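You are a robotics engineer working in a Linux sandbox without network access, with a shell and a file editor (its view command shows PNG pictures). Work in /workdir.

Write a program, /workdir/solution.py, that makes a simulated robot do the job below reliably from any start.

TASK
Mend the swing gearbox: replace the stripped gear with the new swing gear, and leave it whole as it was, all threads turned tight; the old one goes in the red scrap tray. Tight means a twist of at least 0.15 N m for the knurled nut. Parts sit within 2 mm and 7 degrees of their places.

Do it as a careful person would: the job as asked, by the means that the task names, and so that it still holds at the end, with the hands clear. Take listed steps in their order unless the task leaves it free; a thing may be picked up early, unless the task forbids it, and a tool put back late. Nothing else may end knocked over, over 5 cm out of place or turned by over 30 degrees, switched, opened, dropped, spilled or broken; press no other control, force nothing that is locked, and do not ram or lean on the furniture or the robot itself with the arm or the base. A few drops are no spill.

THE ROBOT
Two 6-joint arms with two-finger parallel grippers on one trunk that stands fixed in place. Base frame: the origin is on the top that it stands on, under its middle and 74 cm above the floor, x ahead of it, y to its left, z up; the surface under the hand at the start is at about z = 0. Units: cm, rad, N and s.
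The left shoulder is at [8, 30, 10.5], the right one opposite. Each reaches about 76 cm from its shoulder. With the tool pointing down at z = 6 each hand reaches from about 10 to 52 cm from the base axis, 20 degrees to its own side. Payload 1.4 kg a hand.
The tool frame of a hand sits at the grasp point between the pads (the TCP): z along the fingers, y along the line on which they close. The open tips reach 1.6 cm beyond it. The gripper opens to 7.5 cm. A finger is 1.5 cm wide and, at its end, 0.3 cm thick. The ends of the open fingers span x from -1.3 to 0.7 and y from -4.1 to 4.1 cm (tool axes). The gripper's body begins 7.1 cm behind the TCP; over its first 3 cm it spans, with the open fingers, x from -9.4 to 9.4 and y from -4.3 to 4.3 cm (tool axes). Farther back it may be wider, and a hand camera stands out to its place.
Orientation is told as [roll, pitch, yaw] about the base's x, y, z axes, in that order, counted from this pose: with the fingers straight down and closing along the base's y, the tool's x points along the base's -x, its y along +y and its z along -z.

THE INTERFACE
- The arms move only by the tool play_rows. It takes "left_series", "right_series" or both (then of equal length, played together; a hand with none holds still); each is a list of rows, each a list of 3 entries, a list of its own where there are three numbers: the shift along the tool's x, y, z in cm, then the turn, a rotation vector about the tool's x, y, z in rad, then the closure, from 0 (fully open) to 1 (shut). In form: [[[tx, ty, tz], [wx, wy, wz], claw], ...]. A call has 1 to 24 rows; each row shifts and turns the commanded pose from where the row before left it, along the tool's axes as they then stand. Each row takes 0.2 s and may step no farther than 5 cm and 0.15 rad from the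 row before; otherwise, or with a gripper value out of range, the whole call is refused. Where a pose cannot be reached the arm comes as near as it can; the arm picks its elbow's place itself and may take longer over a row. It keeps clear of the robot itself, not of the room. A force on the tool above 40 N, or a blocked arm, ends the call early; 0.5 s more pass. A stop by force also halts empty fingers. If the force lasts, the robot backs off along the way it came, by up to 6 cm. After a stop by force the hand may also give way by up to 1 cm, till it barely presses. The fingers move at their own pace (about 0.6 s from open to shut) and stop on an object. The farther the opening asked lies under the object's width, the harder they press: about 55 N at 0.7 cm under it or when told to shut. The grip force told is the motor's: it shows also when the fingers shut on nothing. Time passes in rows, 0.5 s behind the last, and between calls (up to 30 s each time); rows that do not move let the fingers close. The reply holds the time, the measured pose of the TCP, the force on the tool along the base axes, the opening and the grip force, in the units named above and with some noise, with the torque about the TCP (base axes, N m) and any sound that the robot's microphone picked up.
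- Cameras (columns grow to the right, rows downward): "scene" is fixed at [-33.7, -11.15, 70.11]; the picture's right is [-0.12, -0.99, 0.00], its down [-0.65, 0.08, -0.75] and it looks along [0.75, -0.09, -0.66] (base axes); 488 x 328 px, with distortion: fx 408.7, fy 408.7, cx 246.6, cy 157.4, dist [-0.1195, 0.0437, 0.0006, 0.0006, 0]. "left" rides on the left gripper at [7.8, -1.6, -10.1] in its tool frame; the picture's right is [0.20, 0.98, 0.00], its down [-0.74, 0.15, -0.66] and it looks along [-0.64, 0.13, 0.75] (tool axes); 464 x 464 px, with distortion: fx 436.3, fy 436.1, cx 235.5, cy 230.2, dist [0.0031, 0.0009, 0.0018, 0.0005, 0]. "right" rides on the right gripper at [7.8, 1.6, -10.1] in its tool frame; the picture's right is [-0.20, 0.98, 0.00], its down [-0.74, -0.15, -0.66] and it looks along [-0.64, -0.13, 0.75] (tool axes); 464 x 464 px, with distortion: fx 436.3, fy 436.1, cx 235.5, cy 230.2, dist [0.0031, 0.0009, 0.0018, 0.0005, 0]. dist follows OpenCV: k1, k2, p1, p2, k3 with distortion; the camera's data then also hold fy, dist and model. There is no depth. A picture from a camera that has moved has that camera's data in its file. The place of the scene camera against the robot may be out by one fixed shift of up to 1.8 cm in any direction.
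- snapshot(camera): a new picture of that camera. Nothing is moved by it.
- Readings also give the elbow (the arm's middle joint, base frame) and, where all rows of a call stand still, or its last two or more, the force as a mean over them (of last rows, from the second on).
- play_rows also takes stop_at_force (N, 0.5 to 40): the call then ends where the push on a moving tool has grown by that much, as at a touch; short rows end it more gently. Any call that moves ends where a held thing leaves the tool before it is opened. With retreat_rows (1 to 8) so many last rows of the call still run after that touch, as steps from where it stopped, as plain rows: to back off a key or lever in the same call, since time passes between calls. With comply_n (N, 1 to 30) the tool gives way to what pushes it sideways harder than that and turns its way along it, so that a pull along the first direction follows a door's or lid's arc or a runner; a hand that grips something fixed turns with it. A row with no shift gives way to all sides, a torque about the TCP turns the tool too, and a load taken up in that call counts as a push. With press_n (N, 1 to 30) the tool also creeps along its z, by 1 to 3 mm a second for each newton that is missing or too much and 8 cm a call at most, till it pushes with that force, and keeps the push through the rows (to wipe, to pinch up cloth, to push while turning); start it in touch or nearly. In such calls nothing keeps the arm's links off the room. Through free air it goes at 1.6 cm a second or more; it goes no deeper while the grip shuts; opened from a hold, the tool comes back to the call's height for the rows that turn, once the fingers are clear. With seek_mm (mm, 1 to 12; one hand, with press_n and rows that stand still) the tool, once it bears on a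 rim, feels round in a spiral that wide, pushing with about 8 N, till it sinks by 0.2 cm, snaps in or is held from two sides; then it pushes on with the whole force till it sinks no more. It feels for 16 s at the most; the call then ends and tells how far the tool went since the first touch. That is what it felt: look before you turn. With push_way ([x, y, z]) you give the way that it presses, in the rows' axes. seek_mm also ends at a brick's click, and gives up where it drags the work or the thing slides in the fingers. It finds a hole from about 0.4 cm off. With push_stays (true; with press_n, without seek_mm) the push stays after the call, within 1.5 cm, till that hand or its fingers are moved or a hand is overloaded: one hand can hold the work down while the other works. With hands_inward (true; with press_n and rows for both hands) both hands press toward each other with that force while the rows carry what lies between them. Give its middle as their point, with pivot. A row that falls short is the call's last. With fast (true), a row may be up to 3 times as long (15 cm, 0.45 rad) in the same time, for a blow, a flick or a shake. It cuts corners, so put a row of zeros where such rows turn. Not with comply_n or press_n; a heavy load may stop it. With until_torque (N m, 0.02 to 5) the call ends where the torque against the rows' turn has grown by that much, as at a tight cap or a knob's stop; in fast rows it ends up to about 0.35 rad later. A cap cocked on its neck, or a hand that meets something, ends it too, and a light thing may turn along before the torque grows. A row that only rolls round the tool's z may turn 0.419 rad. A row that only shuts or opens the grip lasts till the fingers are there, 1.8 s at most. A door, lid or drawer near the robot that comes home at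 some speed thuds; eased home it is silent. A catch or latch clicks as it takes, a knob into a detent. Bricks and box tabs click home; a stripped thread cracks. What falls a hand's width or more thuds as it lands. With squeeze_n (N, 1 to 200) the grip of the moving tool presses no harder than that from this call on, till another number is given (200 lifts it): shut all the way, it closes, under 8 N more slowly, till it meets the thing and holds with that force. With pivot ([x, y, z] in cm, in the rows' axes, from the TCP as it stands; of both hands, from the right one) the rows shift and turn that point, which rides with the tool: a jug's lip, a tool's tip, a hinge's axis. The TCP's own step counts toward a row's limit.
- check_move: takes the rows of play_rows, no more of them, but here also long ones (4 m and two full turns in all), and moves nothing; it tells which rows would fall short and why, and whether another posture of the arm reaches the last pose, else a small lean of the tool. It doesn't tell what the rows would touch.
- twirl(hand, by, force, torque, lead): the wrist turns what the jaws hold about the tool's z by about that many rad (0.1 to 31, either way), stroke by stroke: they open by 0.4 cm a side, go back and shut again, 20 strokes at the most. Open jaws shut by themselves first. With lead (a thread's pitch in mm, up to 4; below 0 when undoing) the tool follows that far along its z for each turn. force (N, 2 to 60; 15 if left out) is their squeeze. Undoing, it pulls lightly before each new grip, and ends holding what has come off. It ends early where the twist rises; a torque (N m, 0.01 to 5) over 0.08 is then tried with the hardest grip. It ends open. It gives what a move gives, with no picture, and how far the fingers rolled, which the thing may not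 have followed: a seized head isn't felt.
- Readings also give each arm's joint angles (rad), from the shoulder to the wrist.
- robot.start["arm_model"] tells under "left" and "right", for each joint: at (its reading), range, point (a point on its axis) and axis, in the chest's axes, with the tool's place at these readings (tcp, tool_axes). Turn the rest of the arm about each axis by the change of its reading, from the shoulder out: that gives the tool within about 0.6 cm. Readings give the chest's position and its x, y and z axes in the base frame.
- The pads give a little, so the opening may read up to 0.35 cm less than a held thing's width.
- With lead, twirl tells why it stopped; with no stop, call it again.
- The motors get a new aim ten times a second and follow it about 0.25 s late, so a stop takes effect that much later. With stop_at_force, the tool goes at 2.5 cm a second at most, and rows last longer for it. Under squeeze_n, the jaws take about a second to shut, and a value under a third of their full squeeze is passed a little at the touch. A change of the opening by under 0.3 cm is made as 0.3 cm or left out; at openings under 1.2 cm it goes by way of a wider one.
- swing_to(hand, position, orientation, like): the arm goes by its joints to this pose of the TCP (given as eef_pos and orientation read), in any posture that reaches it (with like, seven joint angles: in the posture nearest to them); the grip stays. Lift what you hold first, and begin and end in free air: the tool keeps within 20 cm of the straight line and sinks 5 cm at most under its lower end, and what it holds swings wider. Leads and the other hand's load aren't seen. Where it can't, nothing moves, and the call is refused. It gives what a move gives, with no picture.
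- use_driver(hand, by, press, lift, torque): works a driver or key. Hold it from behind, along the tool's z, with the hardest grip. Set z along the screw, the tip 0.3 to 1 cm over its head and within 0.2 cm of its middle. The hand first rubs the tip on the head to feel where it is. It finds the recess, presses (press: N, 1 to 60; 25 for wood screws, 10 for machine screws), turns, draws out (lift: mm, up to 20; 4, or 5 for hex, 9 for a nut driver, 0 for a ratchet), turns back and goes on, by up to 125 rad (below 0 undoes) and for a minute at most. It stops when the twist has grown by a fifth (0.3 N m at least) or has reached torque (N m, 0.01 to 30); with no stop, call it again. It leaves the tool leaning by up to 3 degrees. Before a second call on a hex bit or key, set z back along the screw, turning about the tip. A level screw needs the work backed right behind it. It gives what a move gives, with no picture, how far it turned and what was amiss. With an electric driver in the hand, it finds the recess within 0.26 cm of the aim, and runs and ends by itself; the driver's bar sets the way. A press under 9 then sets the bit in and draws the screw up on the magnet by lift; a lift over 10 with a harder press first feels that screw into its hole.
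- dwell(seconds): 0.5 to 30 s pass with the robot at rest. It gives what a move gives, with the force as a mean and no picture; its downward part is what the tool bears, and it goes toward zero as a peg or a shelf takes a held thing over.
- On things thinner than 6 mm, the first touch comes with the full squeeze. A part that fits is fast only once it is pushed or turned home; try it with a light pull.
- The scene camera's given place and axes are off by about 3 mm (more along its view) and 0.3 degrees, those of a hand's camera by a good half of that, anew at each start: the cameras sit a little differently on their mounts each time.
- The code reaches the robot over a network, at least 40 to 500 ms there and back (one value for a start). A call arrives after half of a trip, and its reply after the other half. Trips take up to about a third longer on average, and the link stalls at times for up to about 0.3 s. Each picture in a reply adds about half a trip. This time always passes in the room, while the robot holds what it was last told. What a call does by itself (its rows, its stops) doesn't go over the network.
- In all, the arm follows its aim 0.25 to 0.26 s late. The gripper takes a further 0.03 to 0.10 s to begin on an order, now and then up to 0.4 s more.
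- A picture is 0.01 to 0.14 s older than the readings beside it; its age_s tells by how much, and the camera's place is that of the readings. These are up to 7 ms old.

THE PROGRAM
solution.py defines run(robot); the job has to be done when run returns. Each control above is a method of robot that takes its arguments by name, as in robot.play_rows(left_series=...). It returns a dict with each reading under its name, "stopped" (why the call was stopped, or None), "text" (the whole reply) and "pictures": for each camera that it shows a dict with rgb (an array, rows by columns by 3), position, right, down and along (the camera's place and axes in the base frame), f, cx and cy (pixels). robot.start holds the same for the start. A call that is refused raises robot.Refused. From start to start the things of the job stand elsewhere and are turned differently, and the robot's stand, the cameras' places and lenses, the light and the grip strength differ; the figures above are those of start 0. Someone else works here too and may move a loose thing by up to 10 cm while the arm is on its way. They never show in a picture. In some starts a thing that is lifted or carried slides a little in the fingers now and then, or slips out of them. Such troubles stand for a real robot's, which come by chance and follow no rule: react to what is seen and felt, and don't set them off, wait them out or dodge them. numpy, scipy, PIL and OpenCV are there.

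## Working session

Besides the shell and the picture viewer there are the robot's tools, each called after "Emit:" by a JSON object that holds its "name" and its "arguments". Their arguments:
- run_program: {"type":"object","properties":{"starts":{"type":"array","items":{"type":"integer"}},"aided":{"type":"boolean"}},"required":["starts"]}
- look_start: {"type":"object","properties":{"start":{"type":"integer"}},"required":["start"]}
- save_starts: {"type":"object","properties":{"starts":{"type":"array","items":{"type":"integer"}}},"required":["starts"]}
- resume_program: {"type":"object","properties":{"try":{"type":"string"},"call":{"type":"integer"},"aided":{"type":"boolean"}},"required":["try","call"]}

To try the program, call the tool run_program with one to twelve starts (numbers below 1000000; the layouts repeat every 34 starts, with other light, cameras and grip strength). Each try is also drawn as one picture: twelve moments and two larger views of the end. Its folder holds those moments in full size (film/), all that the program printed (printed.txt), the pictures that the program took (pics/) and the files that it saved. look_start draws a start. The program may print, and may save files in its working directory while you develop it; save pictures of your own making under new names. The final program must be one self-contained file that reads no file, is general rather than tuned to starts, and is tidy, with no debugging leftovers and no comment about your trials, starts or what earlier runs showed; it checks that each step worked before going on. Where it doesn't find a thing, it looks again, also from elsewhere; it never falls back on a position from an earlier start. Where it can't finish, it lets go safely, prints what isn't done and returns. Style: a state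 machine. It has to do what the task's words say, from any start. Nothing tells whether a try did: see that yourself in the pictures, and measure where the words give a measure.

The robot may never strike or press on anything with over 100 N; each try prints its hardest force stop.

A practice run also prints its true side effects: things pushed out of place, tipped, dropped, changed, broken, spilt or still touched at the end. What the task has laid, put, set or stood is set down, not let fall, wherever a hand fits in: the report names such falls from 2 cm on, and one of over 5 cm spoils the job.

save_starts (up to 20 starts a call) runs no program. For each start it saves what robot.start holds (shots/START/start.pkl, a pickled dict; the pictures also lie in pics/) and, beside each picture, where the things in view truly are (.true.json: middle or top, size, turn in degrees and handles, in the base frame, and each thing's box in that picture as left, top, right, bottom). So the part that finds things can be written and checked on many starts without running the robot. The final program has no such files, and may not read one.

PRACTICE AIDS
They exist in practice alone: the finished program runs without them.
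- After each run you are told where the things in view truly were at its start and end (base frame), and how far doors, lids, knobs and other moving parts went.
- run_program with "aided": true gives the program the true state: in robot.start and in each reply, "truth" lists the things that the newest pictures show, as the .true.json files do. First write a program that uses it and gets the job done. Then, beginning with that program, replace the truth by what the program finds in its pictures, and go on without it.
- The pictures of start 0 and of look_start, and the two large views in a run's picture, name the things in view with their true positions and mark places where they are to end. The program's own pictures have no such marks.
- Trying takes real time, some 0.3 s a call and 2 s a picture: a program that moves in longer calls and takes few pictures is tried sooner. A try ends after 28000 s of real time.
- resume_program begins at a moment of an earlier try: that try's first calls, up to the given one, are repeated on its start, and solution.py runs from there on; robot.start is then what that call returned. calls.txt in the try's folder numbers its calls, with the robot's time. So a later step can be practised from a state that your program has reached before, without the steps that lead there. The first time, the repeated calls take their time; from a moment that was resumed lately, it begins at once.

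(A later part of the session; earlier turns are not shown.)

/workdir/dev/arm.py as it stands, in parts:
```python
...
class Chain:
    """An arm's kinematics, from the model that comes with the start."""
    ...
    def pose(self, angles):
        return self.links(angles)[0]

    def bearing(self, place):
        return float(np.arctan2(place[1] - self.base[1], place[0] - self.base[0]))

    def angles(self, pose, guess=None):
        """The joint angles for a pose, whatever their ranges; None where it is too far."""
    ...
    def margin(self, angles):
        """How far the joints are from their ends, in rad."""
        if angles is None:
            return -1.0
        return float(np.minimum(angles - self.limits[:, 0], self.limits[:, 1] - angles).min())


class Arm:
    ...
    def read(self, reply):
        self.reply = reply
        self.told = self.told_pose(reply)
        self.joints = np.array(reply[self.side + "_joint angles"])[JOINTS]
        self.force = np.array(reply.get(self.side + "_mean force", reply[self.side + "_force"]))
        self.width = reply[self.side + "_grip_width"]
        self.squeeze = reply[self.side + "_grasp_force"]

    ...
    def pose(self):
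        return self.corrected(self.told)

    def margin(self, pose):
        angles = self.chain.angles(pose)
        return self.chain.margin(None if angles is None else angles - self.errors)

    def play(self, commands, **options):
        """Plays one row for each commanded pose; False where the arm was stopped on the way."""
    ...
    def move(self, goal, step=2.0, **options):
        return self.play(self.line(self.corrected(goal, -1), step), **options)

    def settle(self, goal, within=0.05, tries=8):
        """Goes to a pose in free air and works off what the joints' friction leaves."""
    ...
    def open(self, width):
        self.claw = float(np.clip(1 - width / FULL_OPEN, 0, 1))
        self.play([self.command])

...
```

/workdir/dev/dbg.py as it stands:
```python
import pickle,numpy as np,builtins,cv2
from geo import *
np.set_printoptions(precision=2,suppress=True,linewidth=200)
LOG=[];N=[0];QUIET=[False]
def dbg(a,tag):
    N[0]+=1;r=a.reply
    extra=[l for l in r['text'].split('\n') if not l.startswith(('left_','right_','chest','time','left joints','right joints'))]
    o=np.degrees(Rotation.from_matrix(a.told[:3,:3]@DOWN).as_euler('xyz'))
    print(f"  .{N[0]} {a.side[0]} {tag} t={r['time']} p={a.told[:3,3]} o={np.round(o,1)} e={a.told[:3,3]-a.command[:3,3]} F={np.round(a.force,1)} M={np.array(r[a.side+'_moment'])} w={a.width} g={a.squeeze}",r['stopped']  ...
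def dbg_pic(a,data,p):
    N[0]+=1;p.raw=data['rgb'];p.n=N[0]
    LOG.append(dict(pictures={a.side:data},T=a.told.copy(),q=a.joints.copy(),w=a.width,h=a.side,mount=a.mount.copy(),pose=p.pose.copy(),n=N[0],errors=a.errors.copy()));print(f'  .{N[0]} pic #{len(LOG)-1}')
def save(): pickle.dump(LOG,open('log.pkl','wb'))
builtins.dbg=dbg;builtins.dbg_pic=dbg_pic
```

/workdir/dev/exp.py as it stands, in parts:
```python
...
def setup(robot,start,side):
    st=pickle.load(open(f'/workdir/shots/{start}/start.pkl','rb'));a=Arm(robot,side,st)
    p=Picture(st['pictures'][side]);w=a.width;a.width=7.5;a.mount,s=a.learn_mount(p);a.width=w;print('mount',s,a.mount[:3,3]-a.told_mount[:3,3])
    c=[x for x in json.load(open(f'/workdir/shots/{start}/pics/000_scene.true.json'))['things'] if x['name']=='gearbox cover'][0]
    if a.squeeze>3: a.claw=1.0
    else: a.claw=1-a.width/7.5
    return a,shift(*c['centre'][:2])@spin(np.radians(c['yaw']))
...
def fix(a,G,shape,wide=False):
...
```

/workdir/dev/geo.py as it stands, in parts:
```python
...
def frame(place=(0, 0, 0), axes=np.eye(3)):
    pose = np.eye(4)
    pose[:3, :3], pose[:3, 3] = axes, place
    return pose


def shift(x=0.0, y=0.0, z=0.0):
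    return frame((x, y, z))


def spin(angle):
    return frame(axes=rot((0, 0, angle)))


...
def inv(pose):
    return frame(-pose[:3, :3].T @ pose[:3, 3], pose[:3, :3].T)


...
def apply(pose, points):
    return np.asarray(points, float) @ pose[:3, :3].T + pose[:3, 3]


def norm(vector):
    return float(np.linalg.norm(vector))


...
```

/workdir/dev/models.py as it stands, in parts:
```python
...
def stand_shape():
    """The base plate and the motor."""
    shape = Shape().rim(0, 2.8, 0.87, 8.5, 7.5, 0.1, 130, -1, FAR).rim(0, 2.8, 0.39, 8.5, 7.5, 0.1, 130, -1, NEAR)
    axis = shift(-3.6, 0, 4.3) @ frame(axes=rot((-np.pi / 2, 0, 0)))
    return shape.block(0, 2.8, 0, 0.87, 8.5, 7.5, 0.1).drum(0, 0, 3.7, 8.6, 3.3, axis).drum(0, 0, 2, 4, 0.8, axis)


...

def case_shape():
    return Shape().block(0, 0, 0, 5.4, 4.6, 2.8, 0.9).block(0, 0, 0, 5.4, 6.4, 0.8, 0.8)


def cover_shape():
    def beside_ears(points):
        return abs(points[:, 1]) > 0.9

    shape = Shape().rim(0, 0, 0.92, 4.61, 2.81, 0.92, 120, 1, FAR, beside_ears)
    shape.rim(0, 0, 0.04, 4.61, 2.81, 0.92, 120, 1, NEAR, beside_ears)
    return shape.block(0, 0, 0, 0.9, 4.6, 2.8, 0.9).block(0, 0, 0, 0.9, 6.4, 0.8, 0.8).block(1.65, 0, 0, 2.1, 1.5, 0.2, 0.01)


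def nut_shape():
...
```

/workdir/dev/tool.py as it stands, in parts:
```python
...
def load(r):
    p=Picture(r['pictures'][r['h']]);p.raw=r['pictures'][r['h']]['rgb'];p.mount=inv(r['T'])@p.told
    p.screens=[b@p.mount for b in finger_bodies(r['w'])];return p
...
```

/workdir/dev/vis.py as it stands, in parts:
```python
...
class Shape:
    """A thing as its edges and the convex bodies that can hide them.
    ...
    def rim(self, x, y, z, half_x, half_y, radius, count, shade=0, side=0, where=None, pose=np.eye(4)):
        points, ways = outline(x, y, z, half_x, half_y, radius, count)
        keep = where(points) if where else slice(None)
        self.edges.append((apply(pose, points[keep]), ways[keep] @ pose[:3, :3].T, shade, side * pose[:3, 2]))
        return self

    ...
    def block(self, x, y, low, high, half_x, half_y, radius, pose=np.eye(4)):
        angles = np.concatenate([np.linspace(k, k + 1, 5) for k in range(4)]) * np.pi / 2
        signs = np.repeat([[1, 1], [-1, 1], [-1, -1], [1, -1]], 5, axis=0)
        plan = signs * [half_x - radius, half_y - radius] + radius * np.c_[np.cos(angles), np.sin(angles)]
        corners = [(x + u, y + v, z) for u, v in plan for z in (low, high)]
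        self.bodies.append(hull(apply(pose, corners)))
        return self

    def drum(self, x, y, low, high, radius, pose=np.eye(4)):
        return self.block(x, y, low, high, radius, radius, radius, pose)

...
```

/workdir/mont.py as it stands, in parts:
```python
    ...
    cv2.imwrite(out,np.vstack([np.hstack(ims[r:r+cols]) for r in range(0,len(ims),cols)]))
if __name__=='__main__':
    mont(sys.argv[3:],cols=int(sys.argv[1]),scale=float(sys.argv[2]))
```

View /workdir/tmp/a.png

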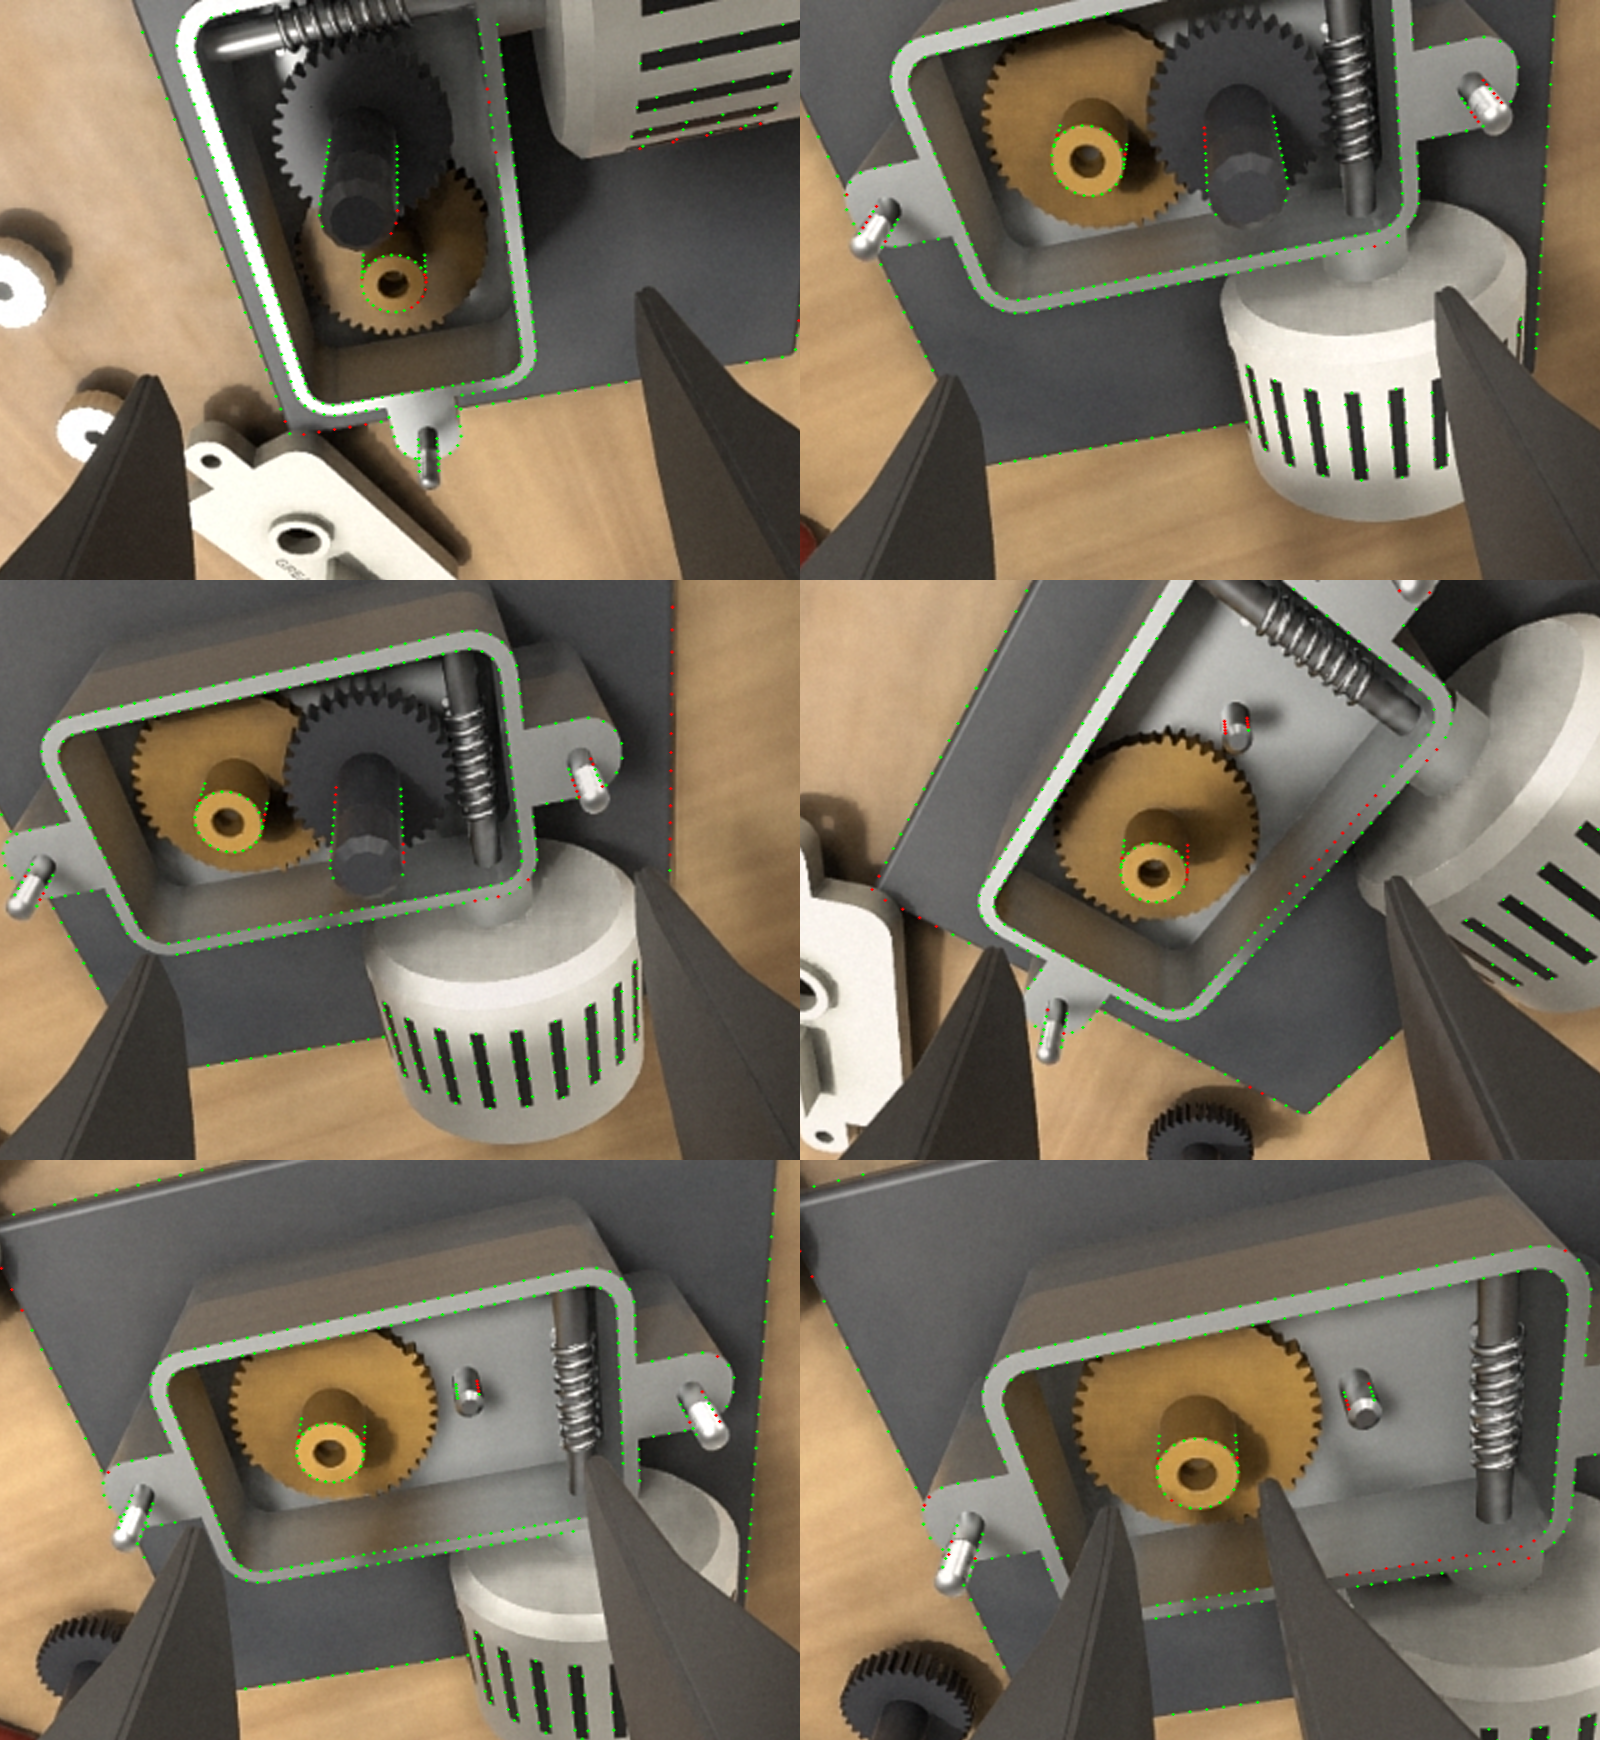

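```bash
cd /workdir && python3 - <<'EOF'
import cv2,numpy as np
def crop(run,n,cx,cy,h=100,g=0.6):
    im=cv2.imread(f'runs/{run:03d}_start0/pics/{n}_right.png')
    im=cv2.copyMakeBorder(im,200,200,200,200,0)[cy-h+200:cy+h+200,cx-h+200:cx+h+200]
    im=(255*(im/255.)**g).astype(np.uint8)
    return cv2.resize(im,(520,520),interpolation=cv2.INTER_CUBIC)
L=[crop(12,514,235,160),crop(12,459,235,155),crop(12,504,75,340,70),crop(12,473,240,90,70),crop(11,432,265,320,50,1),crop(11,401,230,130,130,1.2),crop(11,411,240,90,110,1.2),crop(10,364,240,170,70),crop(10,266,235,125,60,1)]
cv2.imwrite('tmp/a.png',np.vstack([np.hstack(L[i:i+3]) for i in(0,3,6)]))
EOF
```

```text
(no output)
```

View /workdir/tmp/a.png

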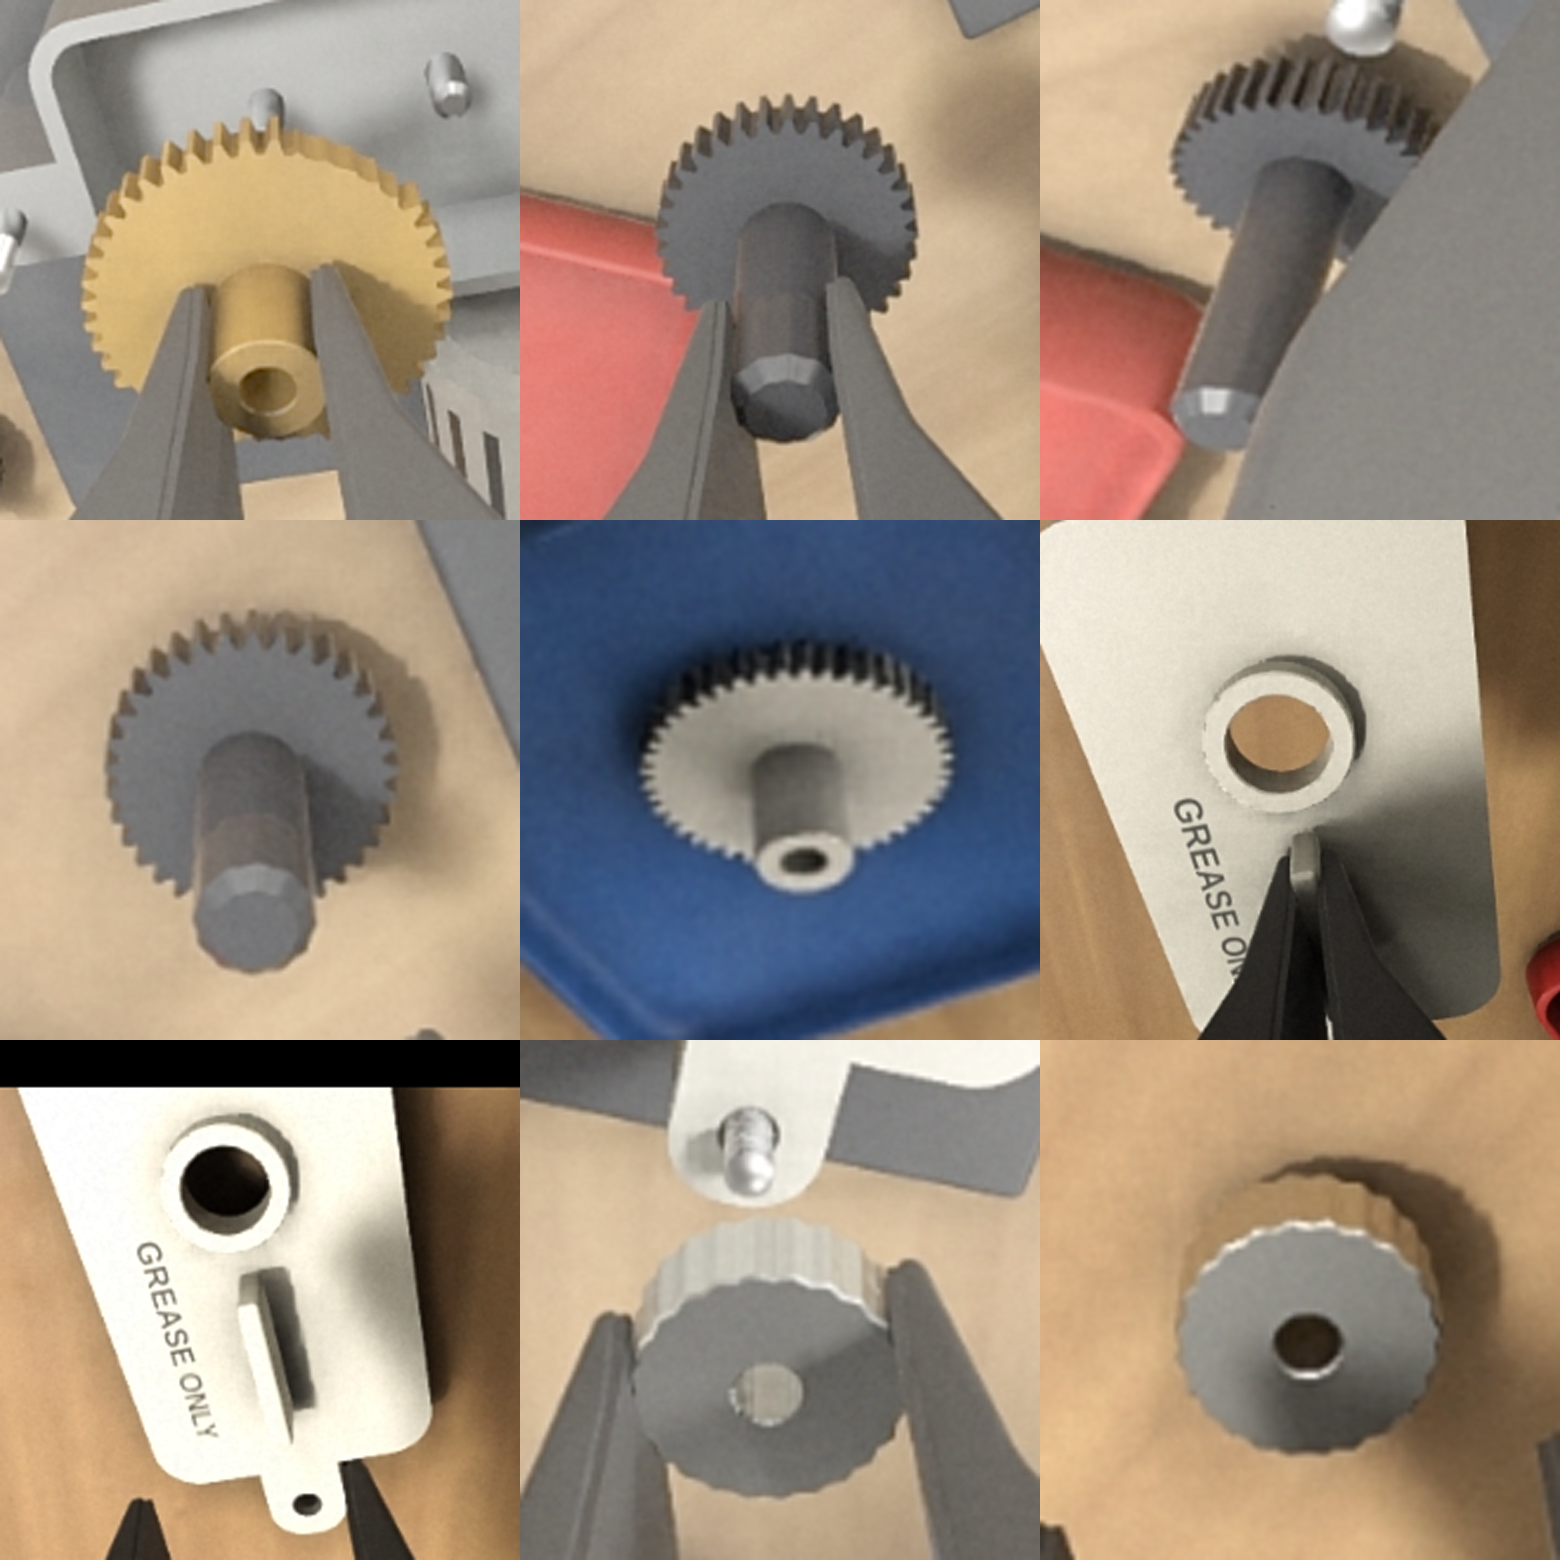

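```bash
cd /workdir && python3 - <<'EOF'
s=open('dev/models.py').read()
s=s.replace('''def case_shape():
    return Shape().block(0, 0, 0, 5.4, 4.6, 2.8, 0.9).block(0, 0, 0, 5.4, 6.4, 0.8, 0.8)
''','''def case_shape():
    return Shape().block(0, 0, 0, 5.4, 4.6, 2.8, 0.9).block(0, 0, 0, 5.4, 6.4, 0.8, 0.8)


def open_case_shape():
    shape = Shape().rim(0, 0, 5.4, 4.61, 2.81, 0.91, 110, where=lambda points: abs(points[:, 1]) > 1)
    shape.rim(0, 0, 5.4, 6.43, 0.81, 0.81, 90, where=lambda points: abs(points[:, 0]) > 4.8)
    shape.rim(0, 0, 5.4, 4.3, 2.5, 0.6, 110, -1)
    for side in (1, -1):
        shape.block(side * 4.45, 0, 0, 5.4, 0.15, 2.3, 0.01).block(0, side * 2.65, 0, 5.4, 4, 0.15, 0.01)
        shape.block(side * 5.5, 0, 0, 5.4, 0.9, 0.8, 0.7).drum(side * 5.6, 0, 5.4, 7.2, 0.25)
    return shape
''')
open('dev/models.py','w').write(s)
EOF
cat > solution.py <<'EOF'
import sys;sys.path.insert(0,'/workdir/dev')
from exp import *
import dbg as D,builtins
def run(robot):
  try:
    a,G=setup(robot,0,'right')
    sh=Shape(stand_shape(),open_case_shape())
    r=pickle.load(open('/workdir/runs/012_start0/log.pkl','rb'))
    Gp=r[21]['pose']@r[21]['fit'];H=inv(r[23]['T'])@Gp@shift(1.6,0,3)   # gear in tool
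    print('H',H[:3,3])
    def part(G,H): return inv(G)@a.pose@H
    G=fix(a,G,sh,True)
    q=builtins.dbg
    for dx,dy in [(0,0),(0.12,0),(0,0.15),(-0.2,0),(0,-0.25),(0.3,0)]:
        builtins.dbg=lambda *k:None
        for k in range(2):
            a.settle(G@shift(1.6+dx,dy,4.5)@inv(H),0.04,5);G=fix(a,G,sh)
        print('== offset',dx,dy,'hover',part(G,H)[:3,3])
        c=a.command.copy()
        for k in range(1,8):
            a.play([shift(z=-0.3*k+0.15)@c,shift(z=-0.3*k)@c]);print('   ',part(G,H)[:3,3],'lag %.2f'%(a.told[2,3]-a.command[2,3]),a.force)
            if a.told[2,3]-a.command[2,3]>0.6: break
        G=fix(a,G,sh);print('   end',part(G,H)[:3,3])
        a.move(shift(z=0.3)@c,0.4)
  finally: save()
EOF
```

```text
(no output)
```

Emit:
{"name": "resume_program", "arguments": {"try": "runs/012_start0", "call": 459}}

```text
start 0: the program ran to its end; ended at 747 s after 124 calls; force stops 0; side effects: gb worn is still touched; picture: runs/013_start0/film.png
truly, at the start (base frame, cm): swing gear case middle [31.4, -14.9, 3.8], turned -57.0 degrees; new swing gear middle [17.6, 5.2, 1.5], turned -41.0 degrees; worm wheel middle [28.3, -15.3, 5.6], turned -57.0 degrees; gearbox cover middle [29.1, -16.5, 6.5], turned -57.0 degrees; knurled nut middle [26.0, -11.8, 7.0], turned -57.0 degrees; knurled nut middle [32.1, -21.2, 7.0], turned -57.0 degrees; scrap top [52.8, -29.3, 0.4], turned -10.0 degrees; red scrap tray middle [52.8, -29.3, 1.2], turned -10.0 degrees; gearbox leaflet middle [54.9, 7.1, 13.3], turned -39.0 degrees; blue spares tray middle [17.6, 5.2, 0.6], turned -41.0 degrees
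truly, at the end (base frame, cm): swing gear case middle [31.4, -15.0, 3.8], turned -57.0 degrees; new swing gear middle [17.6, 5.2, 1.5], turned -41.0 degrees; worm wheel middle [42.0, -21.6, 2.6], turned -73.0 degrees; gearbox cover middle [32.3, -30.3, 1.6], turned -33.0 degrees; knurled nut middle [21.1, -23.8, 0.7], turned -26.0 degrees; knurled nut middle [24.2, -28.0, 0.7], turned 38.0 degrees; stripped gear middle [30.2, -18.2, 5.7], turned -57.0 degrees; scrap top [52.8, -29.3, 0.4], turned -10.0 degrees; red scrap tray middle [52.8, -29.3, 1.2], turned -10.0 degrees; blue spares tray middle [17.6, 5.2, 0.6], turned -41.0 degrees; gearbox leaflet middle [54.9, 7.1, 13.3], turned -39.0 degrees
  3.48] lag 0.19 [ 0.1  1.1 -0.3]
    [1.63 0.02 3.22] lag 0.23 [-1.1  1.2 -0.2]
    [1.58 0.03 2.98] lag 0.29 [-0.4  0.4  2.5]
    [1.6  0.03 2.97] lag 0.58 [2.  1.6 4.2]
  .7 pic #6
fix 0.84 [-0.03  0.06 -0.03] [-0.02 -0.03  0.  ] tool in G [ 1.58 -0.05  5.4 ]
   end [ 1.63 -0.02  3.  ]
  .8 pic #7
fix 0.87 [-0.11 -0.    0.02] [-0.06  0.03  0.3 ] tool in G [1.57 0.05 6.92]
  .9 pic #8
fix 0.87 [ 0.01  0.01 -0.02] [ 0.12  0.02 -0.12] tool in G [1.53 0.07 6.93]
== offset 0 0.15 hover [1.6  0.06 4.53]
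    [1.6  0.06 4.52] lag 0.29 [-0.5 -2.   1.3]
    [1.61 0.01 4.47] lag 0.54 [-0.8 -1.2  4.4]
    [ 1.63 -0.02  3.81] lag 0.18 [-0.5 -1.5  0.6]
    [ 1.62 -0.01  3.42] lag 0.09 [-1.1 -0.2  1.9]
    [1.62 0.02 3.21] lag 0.18 [-1.3 -0.7  0.3]
    [1.6  0.03 3.03] lag 0.30 [ 0.  -1.4  3.2]
    [1.61 0.03 3.01] lag 0.58 [-1.1 -0.2  5.1]
  .10 pic #9
fix 0.81 [ 0.01  0.06 -0.  ] [ 0.    0.02 -0.03] tool in G [ 1.54 -0.01  5.41]
   end [ 1.61 -0.03  3.01]
  .11 pic #10
fix 0.87 [-0.03 -0.07  0.05] [0.04 0.02 0.08] tool in G [1.3  0.26 6.99]
  .12 pic #11
fix 0.88 [ 0.09 -0.08 -0.02] [-0.19  0.01 -0.13] tool in G [1.27 0.15 6.99]
== offset -0.2 0 hover [1.33 0.18 4.59]
    [1.22 0.19 4.56] lag 0.53 [2.9 1.7 6. ]
    [1.31 0.2  4.54] lag 0.81 [1.1 0.6 5.8]
  .13 pic #12
fix 0.88 [-0.02  0.03 -0.05] [ 0.05 -0.08  0.01] tool in G [1.27 0.14 6.99]
   end [1.33 0.17 4.59]
  .14 pic #13
fix 0.86 [ 0.04 -0.06  0.03] [-0.09 -0.05 -0.06] tool in G [ 1.55 -0.1   6.78]
  .15 pic #14
fix 0.88 [-0.04 -0.03  0.  ] [-0.14 -0.01  0.1 ] tool in G [ 1.51 -0.2   6.98]
== offset 0 -0.25 hover [ 1.58 -0.2   4.58]
    [ 1.67 -0.14  4.53] lag 0.26 [2.9 1.8 2.4]
    [ 1.63 -0.08  4.11] lag 0.14 [0.4 0.4 0.3]
    [ 1.63 -0.06  3.82] lag 0.15 [0.9 0.4 0.1]
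    [ 1.61 -0.07  3.55] lag 0.18 [0.8 1.1 0.6]
    [ 1.59 -0.07  3.18] lag 0.11 [1.6 0.9 0. ]
    [ 1.62 -0.02  3.01] lag 0.24 [0.8 0.  1.7]
    [1.63 0.02 2.99] lag 0.52 [2.8 1.2 3.6]
  .16 pic #15
fix 0.82 [ 0.02  0.09 -0.  ] [ 0.16  0.15 -0.13] tool in G [ 1.53 -0.09  5.4 ]
   end [ 1.6  -0.06  3.  ]
  .17 pic #16
fix 0.86 [ 0.14 -0.01  0.01] [ 0.06 -0.31 -0.05] tool in G [ 1.68 -0.06  6.96]
  .18 pic #17
fix 0.84 [-0.16  0.03 -0.01] [-0.03  0.14  0.24] tool in G [ 1.99 -0.04  6.99]
== offset 0.3 0 hover [ 2.07 -0.03  4.59]
    [ 2.08 -0.03  4.56] lag 0.58 [0.2 0.3 5.3]
    [ 2.07 -0.02  4.56] lag 0.88 [ 0.6 -0.1  6.7]
  .19 pic #18
fix 0.84 [-0.    0.01 -0.03] [-0.01  0.02 -0.01] tool in G [ 1.99 -0.04  6.99]
   end [ 2.07 -0.03  4.59]
```

```bash
cd /workdir
cat > dev/t8.py <<'EOF'
import pickle,json,glob
from arm import *
np.set_printoptions(precision=1,suppress=True,linewidth=200)
def truth(s):
    out={}
    for f in sorted(glob.glob(f'/workdir/shots/{s}/pics/*.true.json')):
        for t in json.load(open(f))['things']:
            out.setdefault(t['name'],[])
            if not any(norm(np.subtract(t.get('centre',t.get('top')),u.get('centre',u.get('top'))))<0.1 for u in out[t['name']]): out[t['name']].append(t)
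    return out
def down(x,y,z,yaw): return shift(x,y,z)@spin(yaw)@frame(axes=DOWN)
def lean(c,p,l):
    return shift(*p)@spin(c.bearing(p))@frame(axes=rot((0,-l,0))@DOWN)
if __name__=='__main__':
  names=set()
  for s in range(34):
    st=pickle.load(open(f'/workdir/shots/{s}/start.pkl','rb'));t=truth(s);names|=set(t)
    if 'swing gear case' not in t: print(s,'no case',list(t));continue
    c=t['swing gear case'][0];G=shift(*c['centre'][:2])@spin(np.radians(c['yaw']))@shift(0,-2.8)
    line=f"{s:2d} G({G[0,3]:5.1f},{G[1,3]:5.1f},{c['yaw']:4.0f})"
    for side in('left','right'):
        ch=Chain(st,side);line+=f' | {side[0]} r={norm(G[:2,3]-ch.base):4.1f} '
        for x in(5.6,-5.6):
            p=apply(G,[x,0,0]);b=ch.bearing(p)
            ok=[ch.margin(ch.angles(down(p[0],p[1],9.6,b+d)))>0.04 for d in np.arange(-2,2.01,0.25)]
            line+=f'{sum(ok)*0.25:4.1f}'
        for n in('new swing gear','red scrap tray'):
            if n in t:
                p=t[n][0]['centre'];l=next((l for l in np.arange(0,1.2,0.1) if ch.margin(ch.angles(lean(ch,(p[0],p[1],5),l)))>0.05),9)
                line+=f' {n[:3]} r{norm(p[:2]-ch.base):3.0f} l{l:.1f}'
            else: line+=f' {n[:3]}    ?     '
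    print(line)
  print(names)
EOF
cd dev && python3 t8.py
```

```text
 0 G( 29.1,-16.4, -57) | l r=51.8  0.0 0.5 new r 27 l0.0 red r 76 l9.0 | r r=26.8  4.2 4.2 new r 37 l0.0 red r 47 l0.1
 1 G( 21.9, 20.5,-122) | l r=18.5  4.2 4.2 new r 24 l0.0 red r 45 l0.1 | r r=52.9  0.0 0.0 new r 76 l9.0 red r 31 l0.0
 2 G( 26.0,-14.8, -64) | l r=49.1  0.0 2.0 new r 27 l0.0 red r 76 l9.0 | r r=25.1  4.2 4.2 new r 41 l0.0 red r 49 l0.2
 3 G( 36.6, 16.7,-106) | l r=33.4  4.2 4.2 new r 51 l0.3 red r 30 l0.0 | r r=55.8  0.0 0.0 new r 86 l9.0 red r 36 l0.0
 4 G( 19.2, 15.9,-119) | l r=19.3  4.2 4.2 new r 31 l0.0 red r 48 l0.2 | r r=47.7  2.5 0.0 new r 76 l9.0 red r 35 l0.0
 5 G( 20.7, -2.2, -36) | l r=35.3  4.2 4.2 new r 25 l0.0 red r 61 l0.6 | r r=31.5  4.2 4.2 new r 57 l0.5 red r 22 l0.0
 6 G( 38.9, 27.5, 167) | l r=33.0  4.2 4.2 new r 51 l0.3 red r 32 l0.0 | r r=66.3  0.0 0.0 new r 85 l9.0 red r 37 l0.0
 7 G( 32.1, -3.9, -29) | l r=42.8  0.0 4.2 new r 19 l0.0 red r 65 l0.8 | r r=36.9  4.2 4.2 new r 44 l0.0 red r 45 l0.1
 8 G( 27.2,-18.7,  -9) | l r=53.1  0.0 0.0 new r 28 l0.0 red r 76 l9.0 | r r=24.0  4.2 4.2 new r 38 l0.0 red r 49 l0.2
 9 G( 19.0, -7.1, -68) | l r=39.4  1.0 4.2 new r 17 l0.0 red r 65 l0.8 | r r=26.3  4.2 4.2 new r 45 l0.1 red r 44 l0.0
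10 G( 37.4, 27.5,-158) | l r=31.5  4.2 4.2 new r 54 l0.4 red r 31 l0.0 | r r=65.5  0.0 0.0 new r 85 l9.0 red r 35 l0.0
11 G( 18.8,  6.4, -86) | l r=26.8  4.2 4.2 new r 28 l0.0 red r 58 l0.5 | r r=38.6  4.2 1.5 new r 63 l0.8 red r 27 l0.0
12 G( 29.2,-13.5, -22) | l r=49.3  0.0 1.0 new r 25 l0.0 red r 75 l9.0 | r r=28.4  4.2 4.2 new r 42 l0.0 red r 48 l0.2
13 G( 32.3,-18.1, -16) | l r=54.8  0.0 0.0 new r 30 l0.0 red r 72 l9.0 | r r=28.9  4.2 4.2 new r 40 l0.0 red r 46 l0.1
14 G( 30.3, 21.7,-137) | l r=25.7  4.2 4.2 new r 51 l0.3 red r 32 l0.0 | r r=57.2  0.0 0.0 new r 85 l9.0 red r 36 l0.0
15 G( 24.9,-18.5, -86) | l r=52.0  0.0 0.5 new r 29 l0.0 red r 72 l1.1 | r r=22.1  4.2 4.2 new r 37 l0.0 red r 47 l0.1
16 G( 38.1, 20.3,-172) | l r=33.6  4.2 4.2 new r 50 l0.2 red r 32 l0.0 | r r=59.6  0.0 0.0 new r 84 l9.0 red r 39 l0.0
17 G( 31.0, -5.3, -53) | l r=43.2  0.0 4.2 new r 18 l0.0 red r 65 l0.8 | r r=35.1  4.2 4.2 new r 45 l0.1 red r 42 l0.0
18 G( 20.8,-10.7, -76) | l r=43.3  0.0 4.2 new r 34 l0.0 red r 68 l1.0 | r r=24.3  4.2 4.2 new r 55 l0.4 red r 27 l0.0
19 G( 27.6, -5.8, -35) | l r=41.8  0.0 4.2 new r 20 l0.0 red r 64 l0.8 | r r=32.4  4.2 4.2 new r 45 l0.1 red r 43 l0.0
20 G( 36.6, 18.5,-137) | l r=32.7  4.2 4.2 new r 50 l0.2 red r 32 l0.0 | r r=57.4  0.0 0.0 new r 84 l9.0 red r 36 l0.0
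21 G( 29.0,-15.5, -47) | l r=51.0  0.0 1.0 new r 25 l0.0 red r 75 l9.0 | r r=27.1  4.2 4.2 new r 39 l0.0 red r 47 l0.1
22 G( 14.5, 11.4, -87) | l r=20.5  4.2 4.2 new r 21 l0.0 red r 51 l0.3 | r r=42.2  4.2 0.0 new r 66 l0.9 red r 28 l0.0
23 G( 31.2,-12.9, -65) | l r=49.7  0.0 1.5 new r 22 l0.0 red r 72 l1.1 | r r=30.5  4.2 4.2 new r 39 l0.0 red r 43 l0.0
24 G( 27.1, 19.1,-100) | l r=23.8  4.2 4.2 new r 25 l0.0 red r 46 l0.1 | r r=53.5  0.0 0.0 new r 73 l9.0 red r 31 l0.0
25 G( 20.5, -9.4, -76) | l r=42.0  0.0 4.2 new r 31 l0.0 red r 69 l1.0 | r r=25.2  4.2 4.2 new r 51 l0.3 red r 29 l0.0
26 G( 30.4,-17.2, -28) | l r=53.1  0.0 0.0 new r 30 l0.0 red r 74 l9.0 | r r=27.6  4.2 4.2 new r 37 l0.0 red r 48 l0.2
27 G( 20.2, -7.2,-111) | l r=39.8  1.5 4.2 new r 31 l0.0 red r 66 l0.9 | r r=26.8  4.2 4.2 new r 52 l0.3 red r 26 l0.0
28 G( 38.4, 21.2,-161) | l r=33.5  4.2 4.2 new r 51 l0.3 red r 32 l0.0 | r r=60.6  0.0 0.0 new r 83 l9.0 red r 37 l0.0
29 G( 21.9, -1.9, -53) | l r=35.6  3.5 4.2 new r 17 l0.0 red r 65 l0.8 | r r=32.3  4.2 4.2 new r 45 l0.1 red r 45 l0.1
30 G( 32.0, 21.1,-115) | l r=27.4  4.2 4.2 new r 51 l0.3 red r 31 l0.0 | r r=57.3  0.0 0.0 new r 85 l9.0 red r 35 l0.0
31 G( 17.7,  8.0,-117) | l r=24.9  4.2 4.2 new r 22 l0.0 red r 51 l0.3 | r r=39.7  4.2 1.0 new r 63 l0.7 red r 27 l0.0
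32 G( 24.0, 18.7,-128) | l r=21.2  4.2 4.2 new r 30 l0.0 red r 50 l0.2 | r r=52.0  0.5 0.0 new r 78 l9.0 red r 35 l0.0
33 G( 20.6, 19.2, -81) | l r=18.2  4.2 4.2 new r 23 l0.0 red r 41 l0.0 | r r=51.3  0.5 0.0 new r 73 l9.0 red r 28 l0.0
{'worm wheel', 'gearbox leaflet', 'swing gear case', 'gearbox cover', 'red scrap tray', 'new swing gear', 'knurled nut', 'blue spares tray', 'scrap'}
```

```bash
cd /workdir
cat > dev/t9.py <<'EOF'
from t8 import *
def draw(s,k=3.3):
    t=truth(s);im=np.full((int(85*k),int(115*k),3),255,np.uint8)
    def px(p): return np.round(np.c_[(60-p[:,1])*k,(80-p[:,0])*k]).astype(np.int32)
    col={'swing gear case':(60,60,60),'gearbox leaflet':(0,160,0),'red scrap tray':(0,0,255),'blue spares tray':(255,0,0),'gearbox cover':(150,150,150)}
    for n,c in col.items():
        for o in t.get(n,[]):
            T=shift(*o['centre'])@spin(np.radians(o['yaw']));a,b=np.array(o['size'][:2])/2
            cv2.polylines(im,[px(apply(T,[(a,b,0),(-a,b,0),(-a,-b,0),(a,-b,0)]))],True,c,1,cv2.LINE_AA)
    for y in(30,-30):
        cv2.circle(im,tuple(px(np.array([[6,y]]))[0]),int(6*k),(0,0,0));cv2.circle(im,tuple(px(np.array([[39.7,y]]))[0]),3,(0,0,0),-1)
    cv2.circle(im,tuple(px(np.array([[0,0]]))[0]),int(4*k),(0,0,0));cv2.putText(im,str(s),(4,16),0,0.6,(0,0,0));im[:,-1]=0;im[-1]=0
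    return im
L=[draw(s) for s in range(34)];L+=[L[0]*0+255]
cv2.imwrite('/workdir/tmp/a.png',np.vstack([np.hstack(L[i:i+5]) for i in range(0,35,5)]))
EOF
cd dev && python3 t9.py
```

```text
(no output)
```

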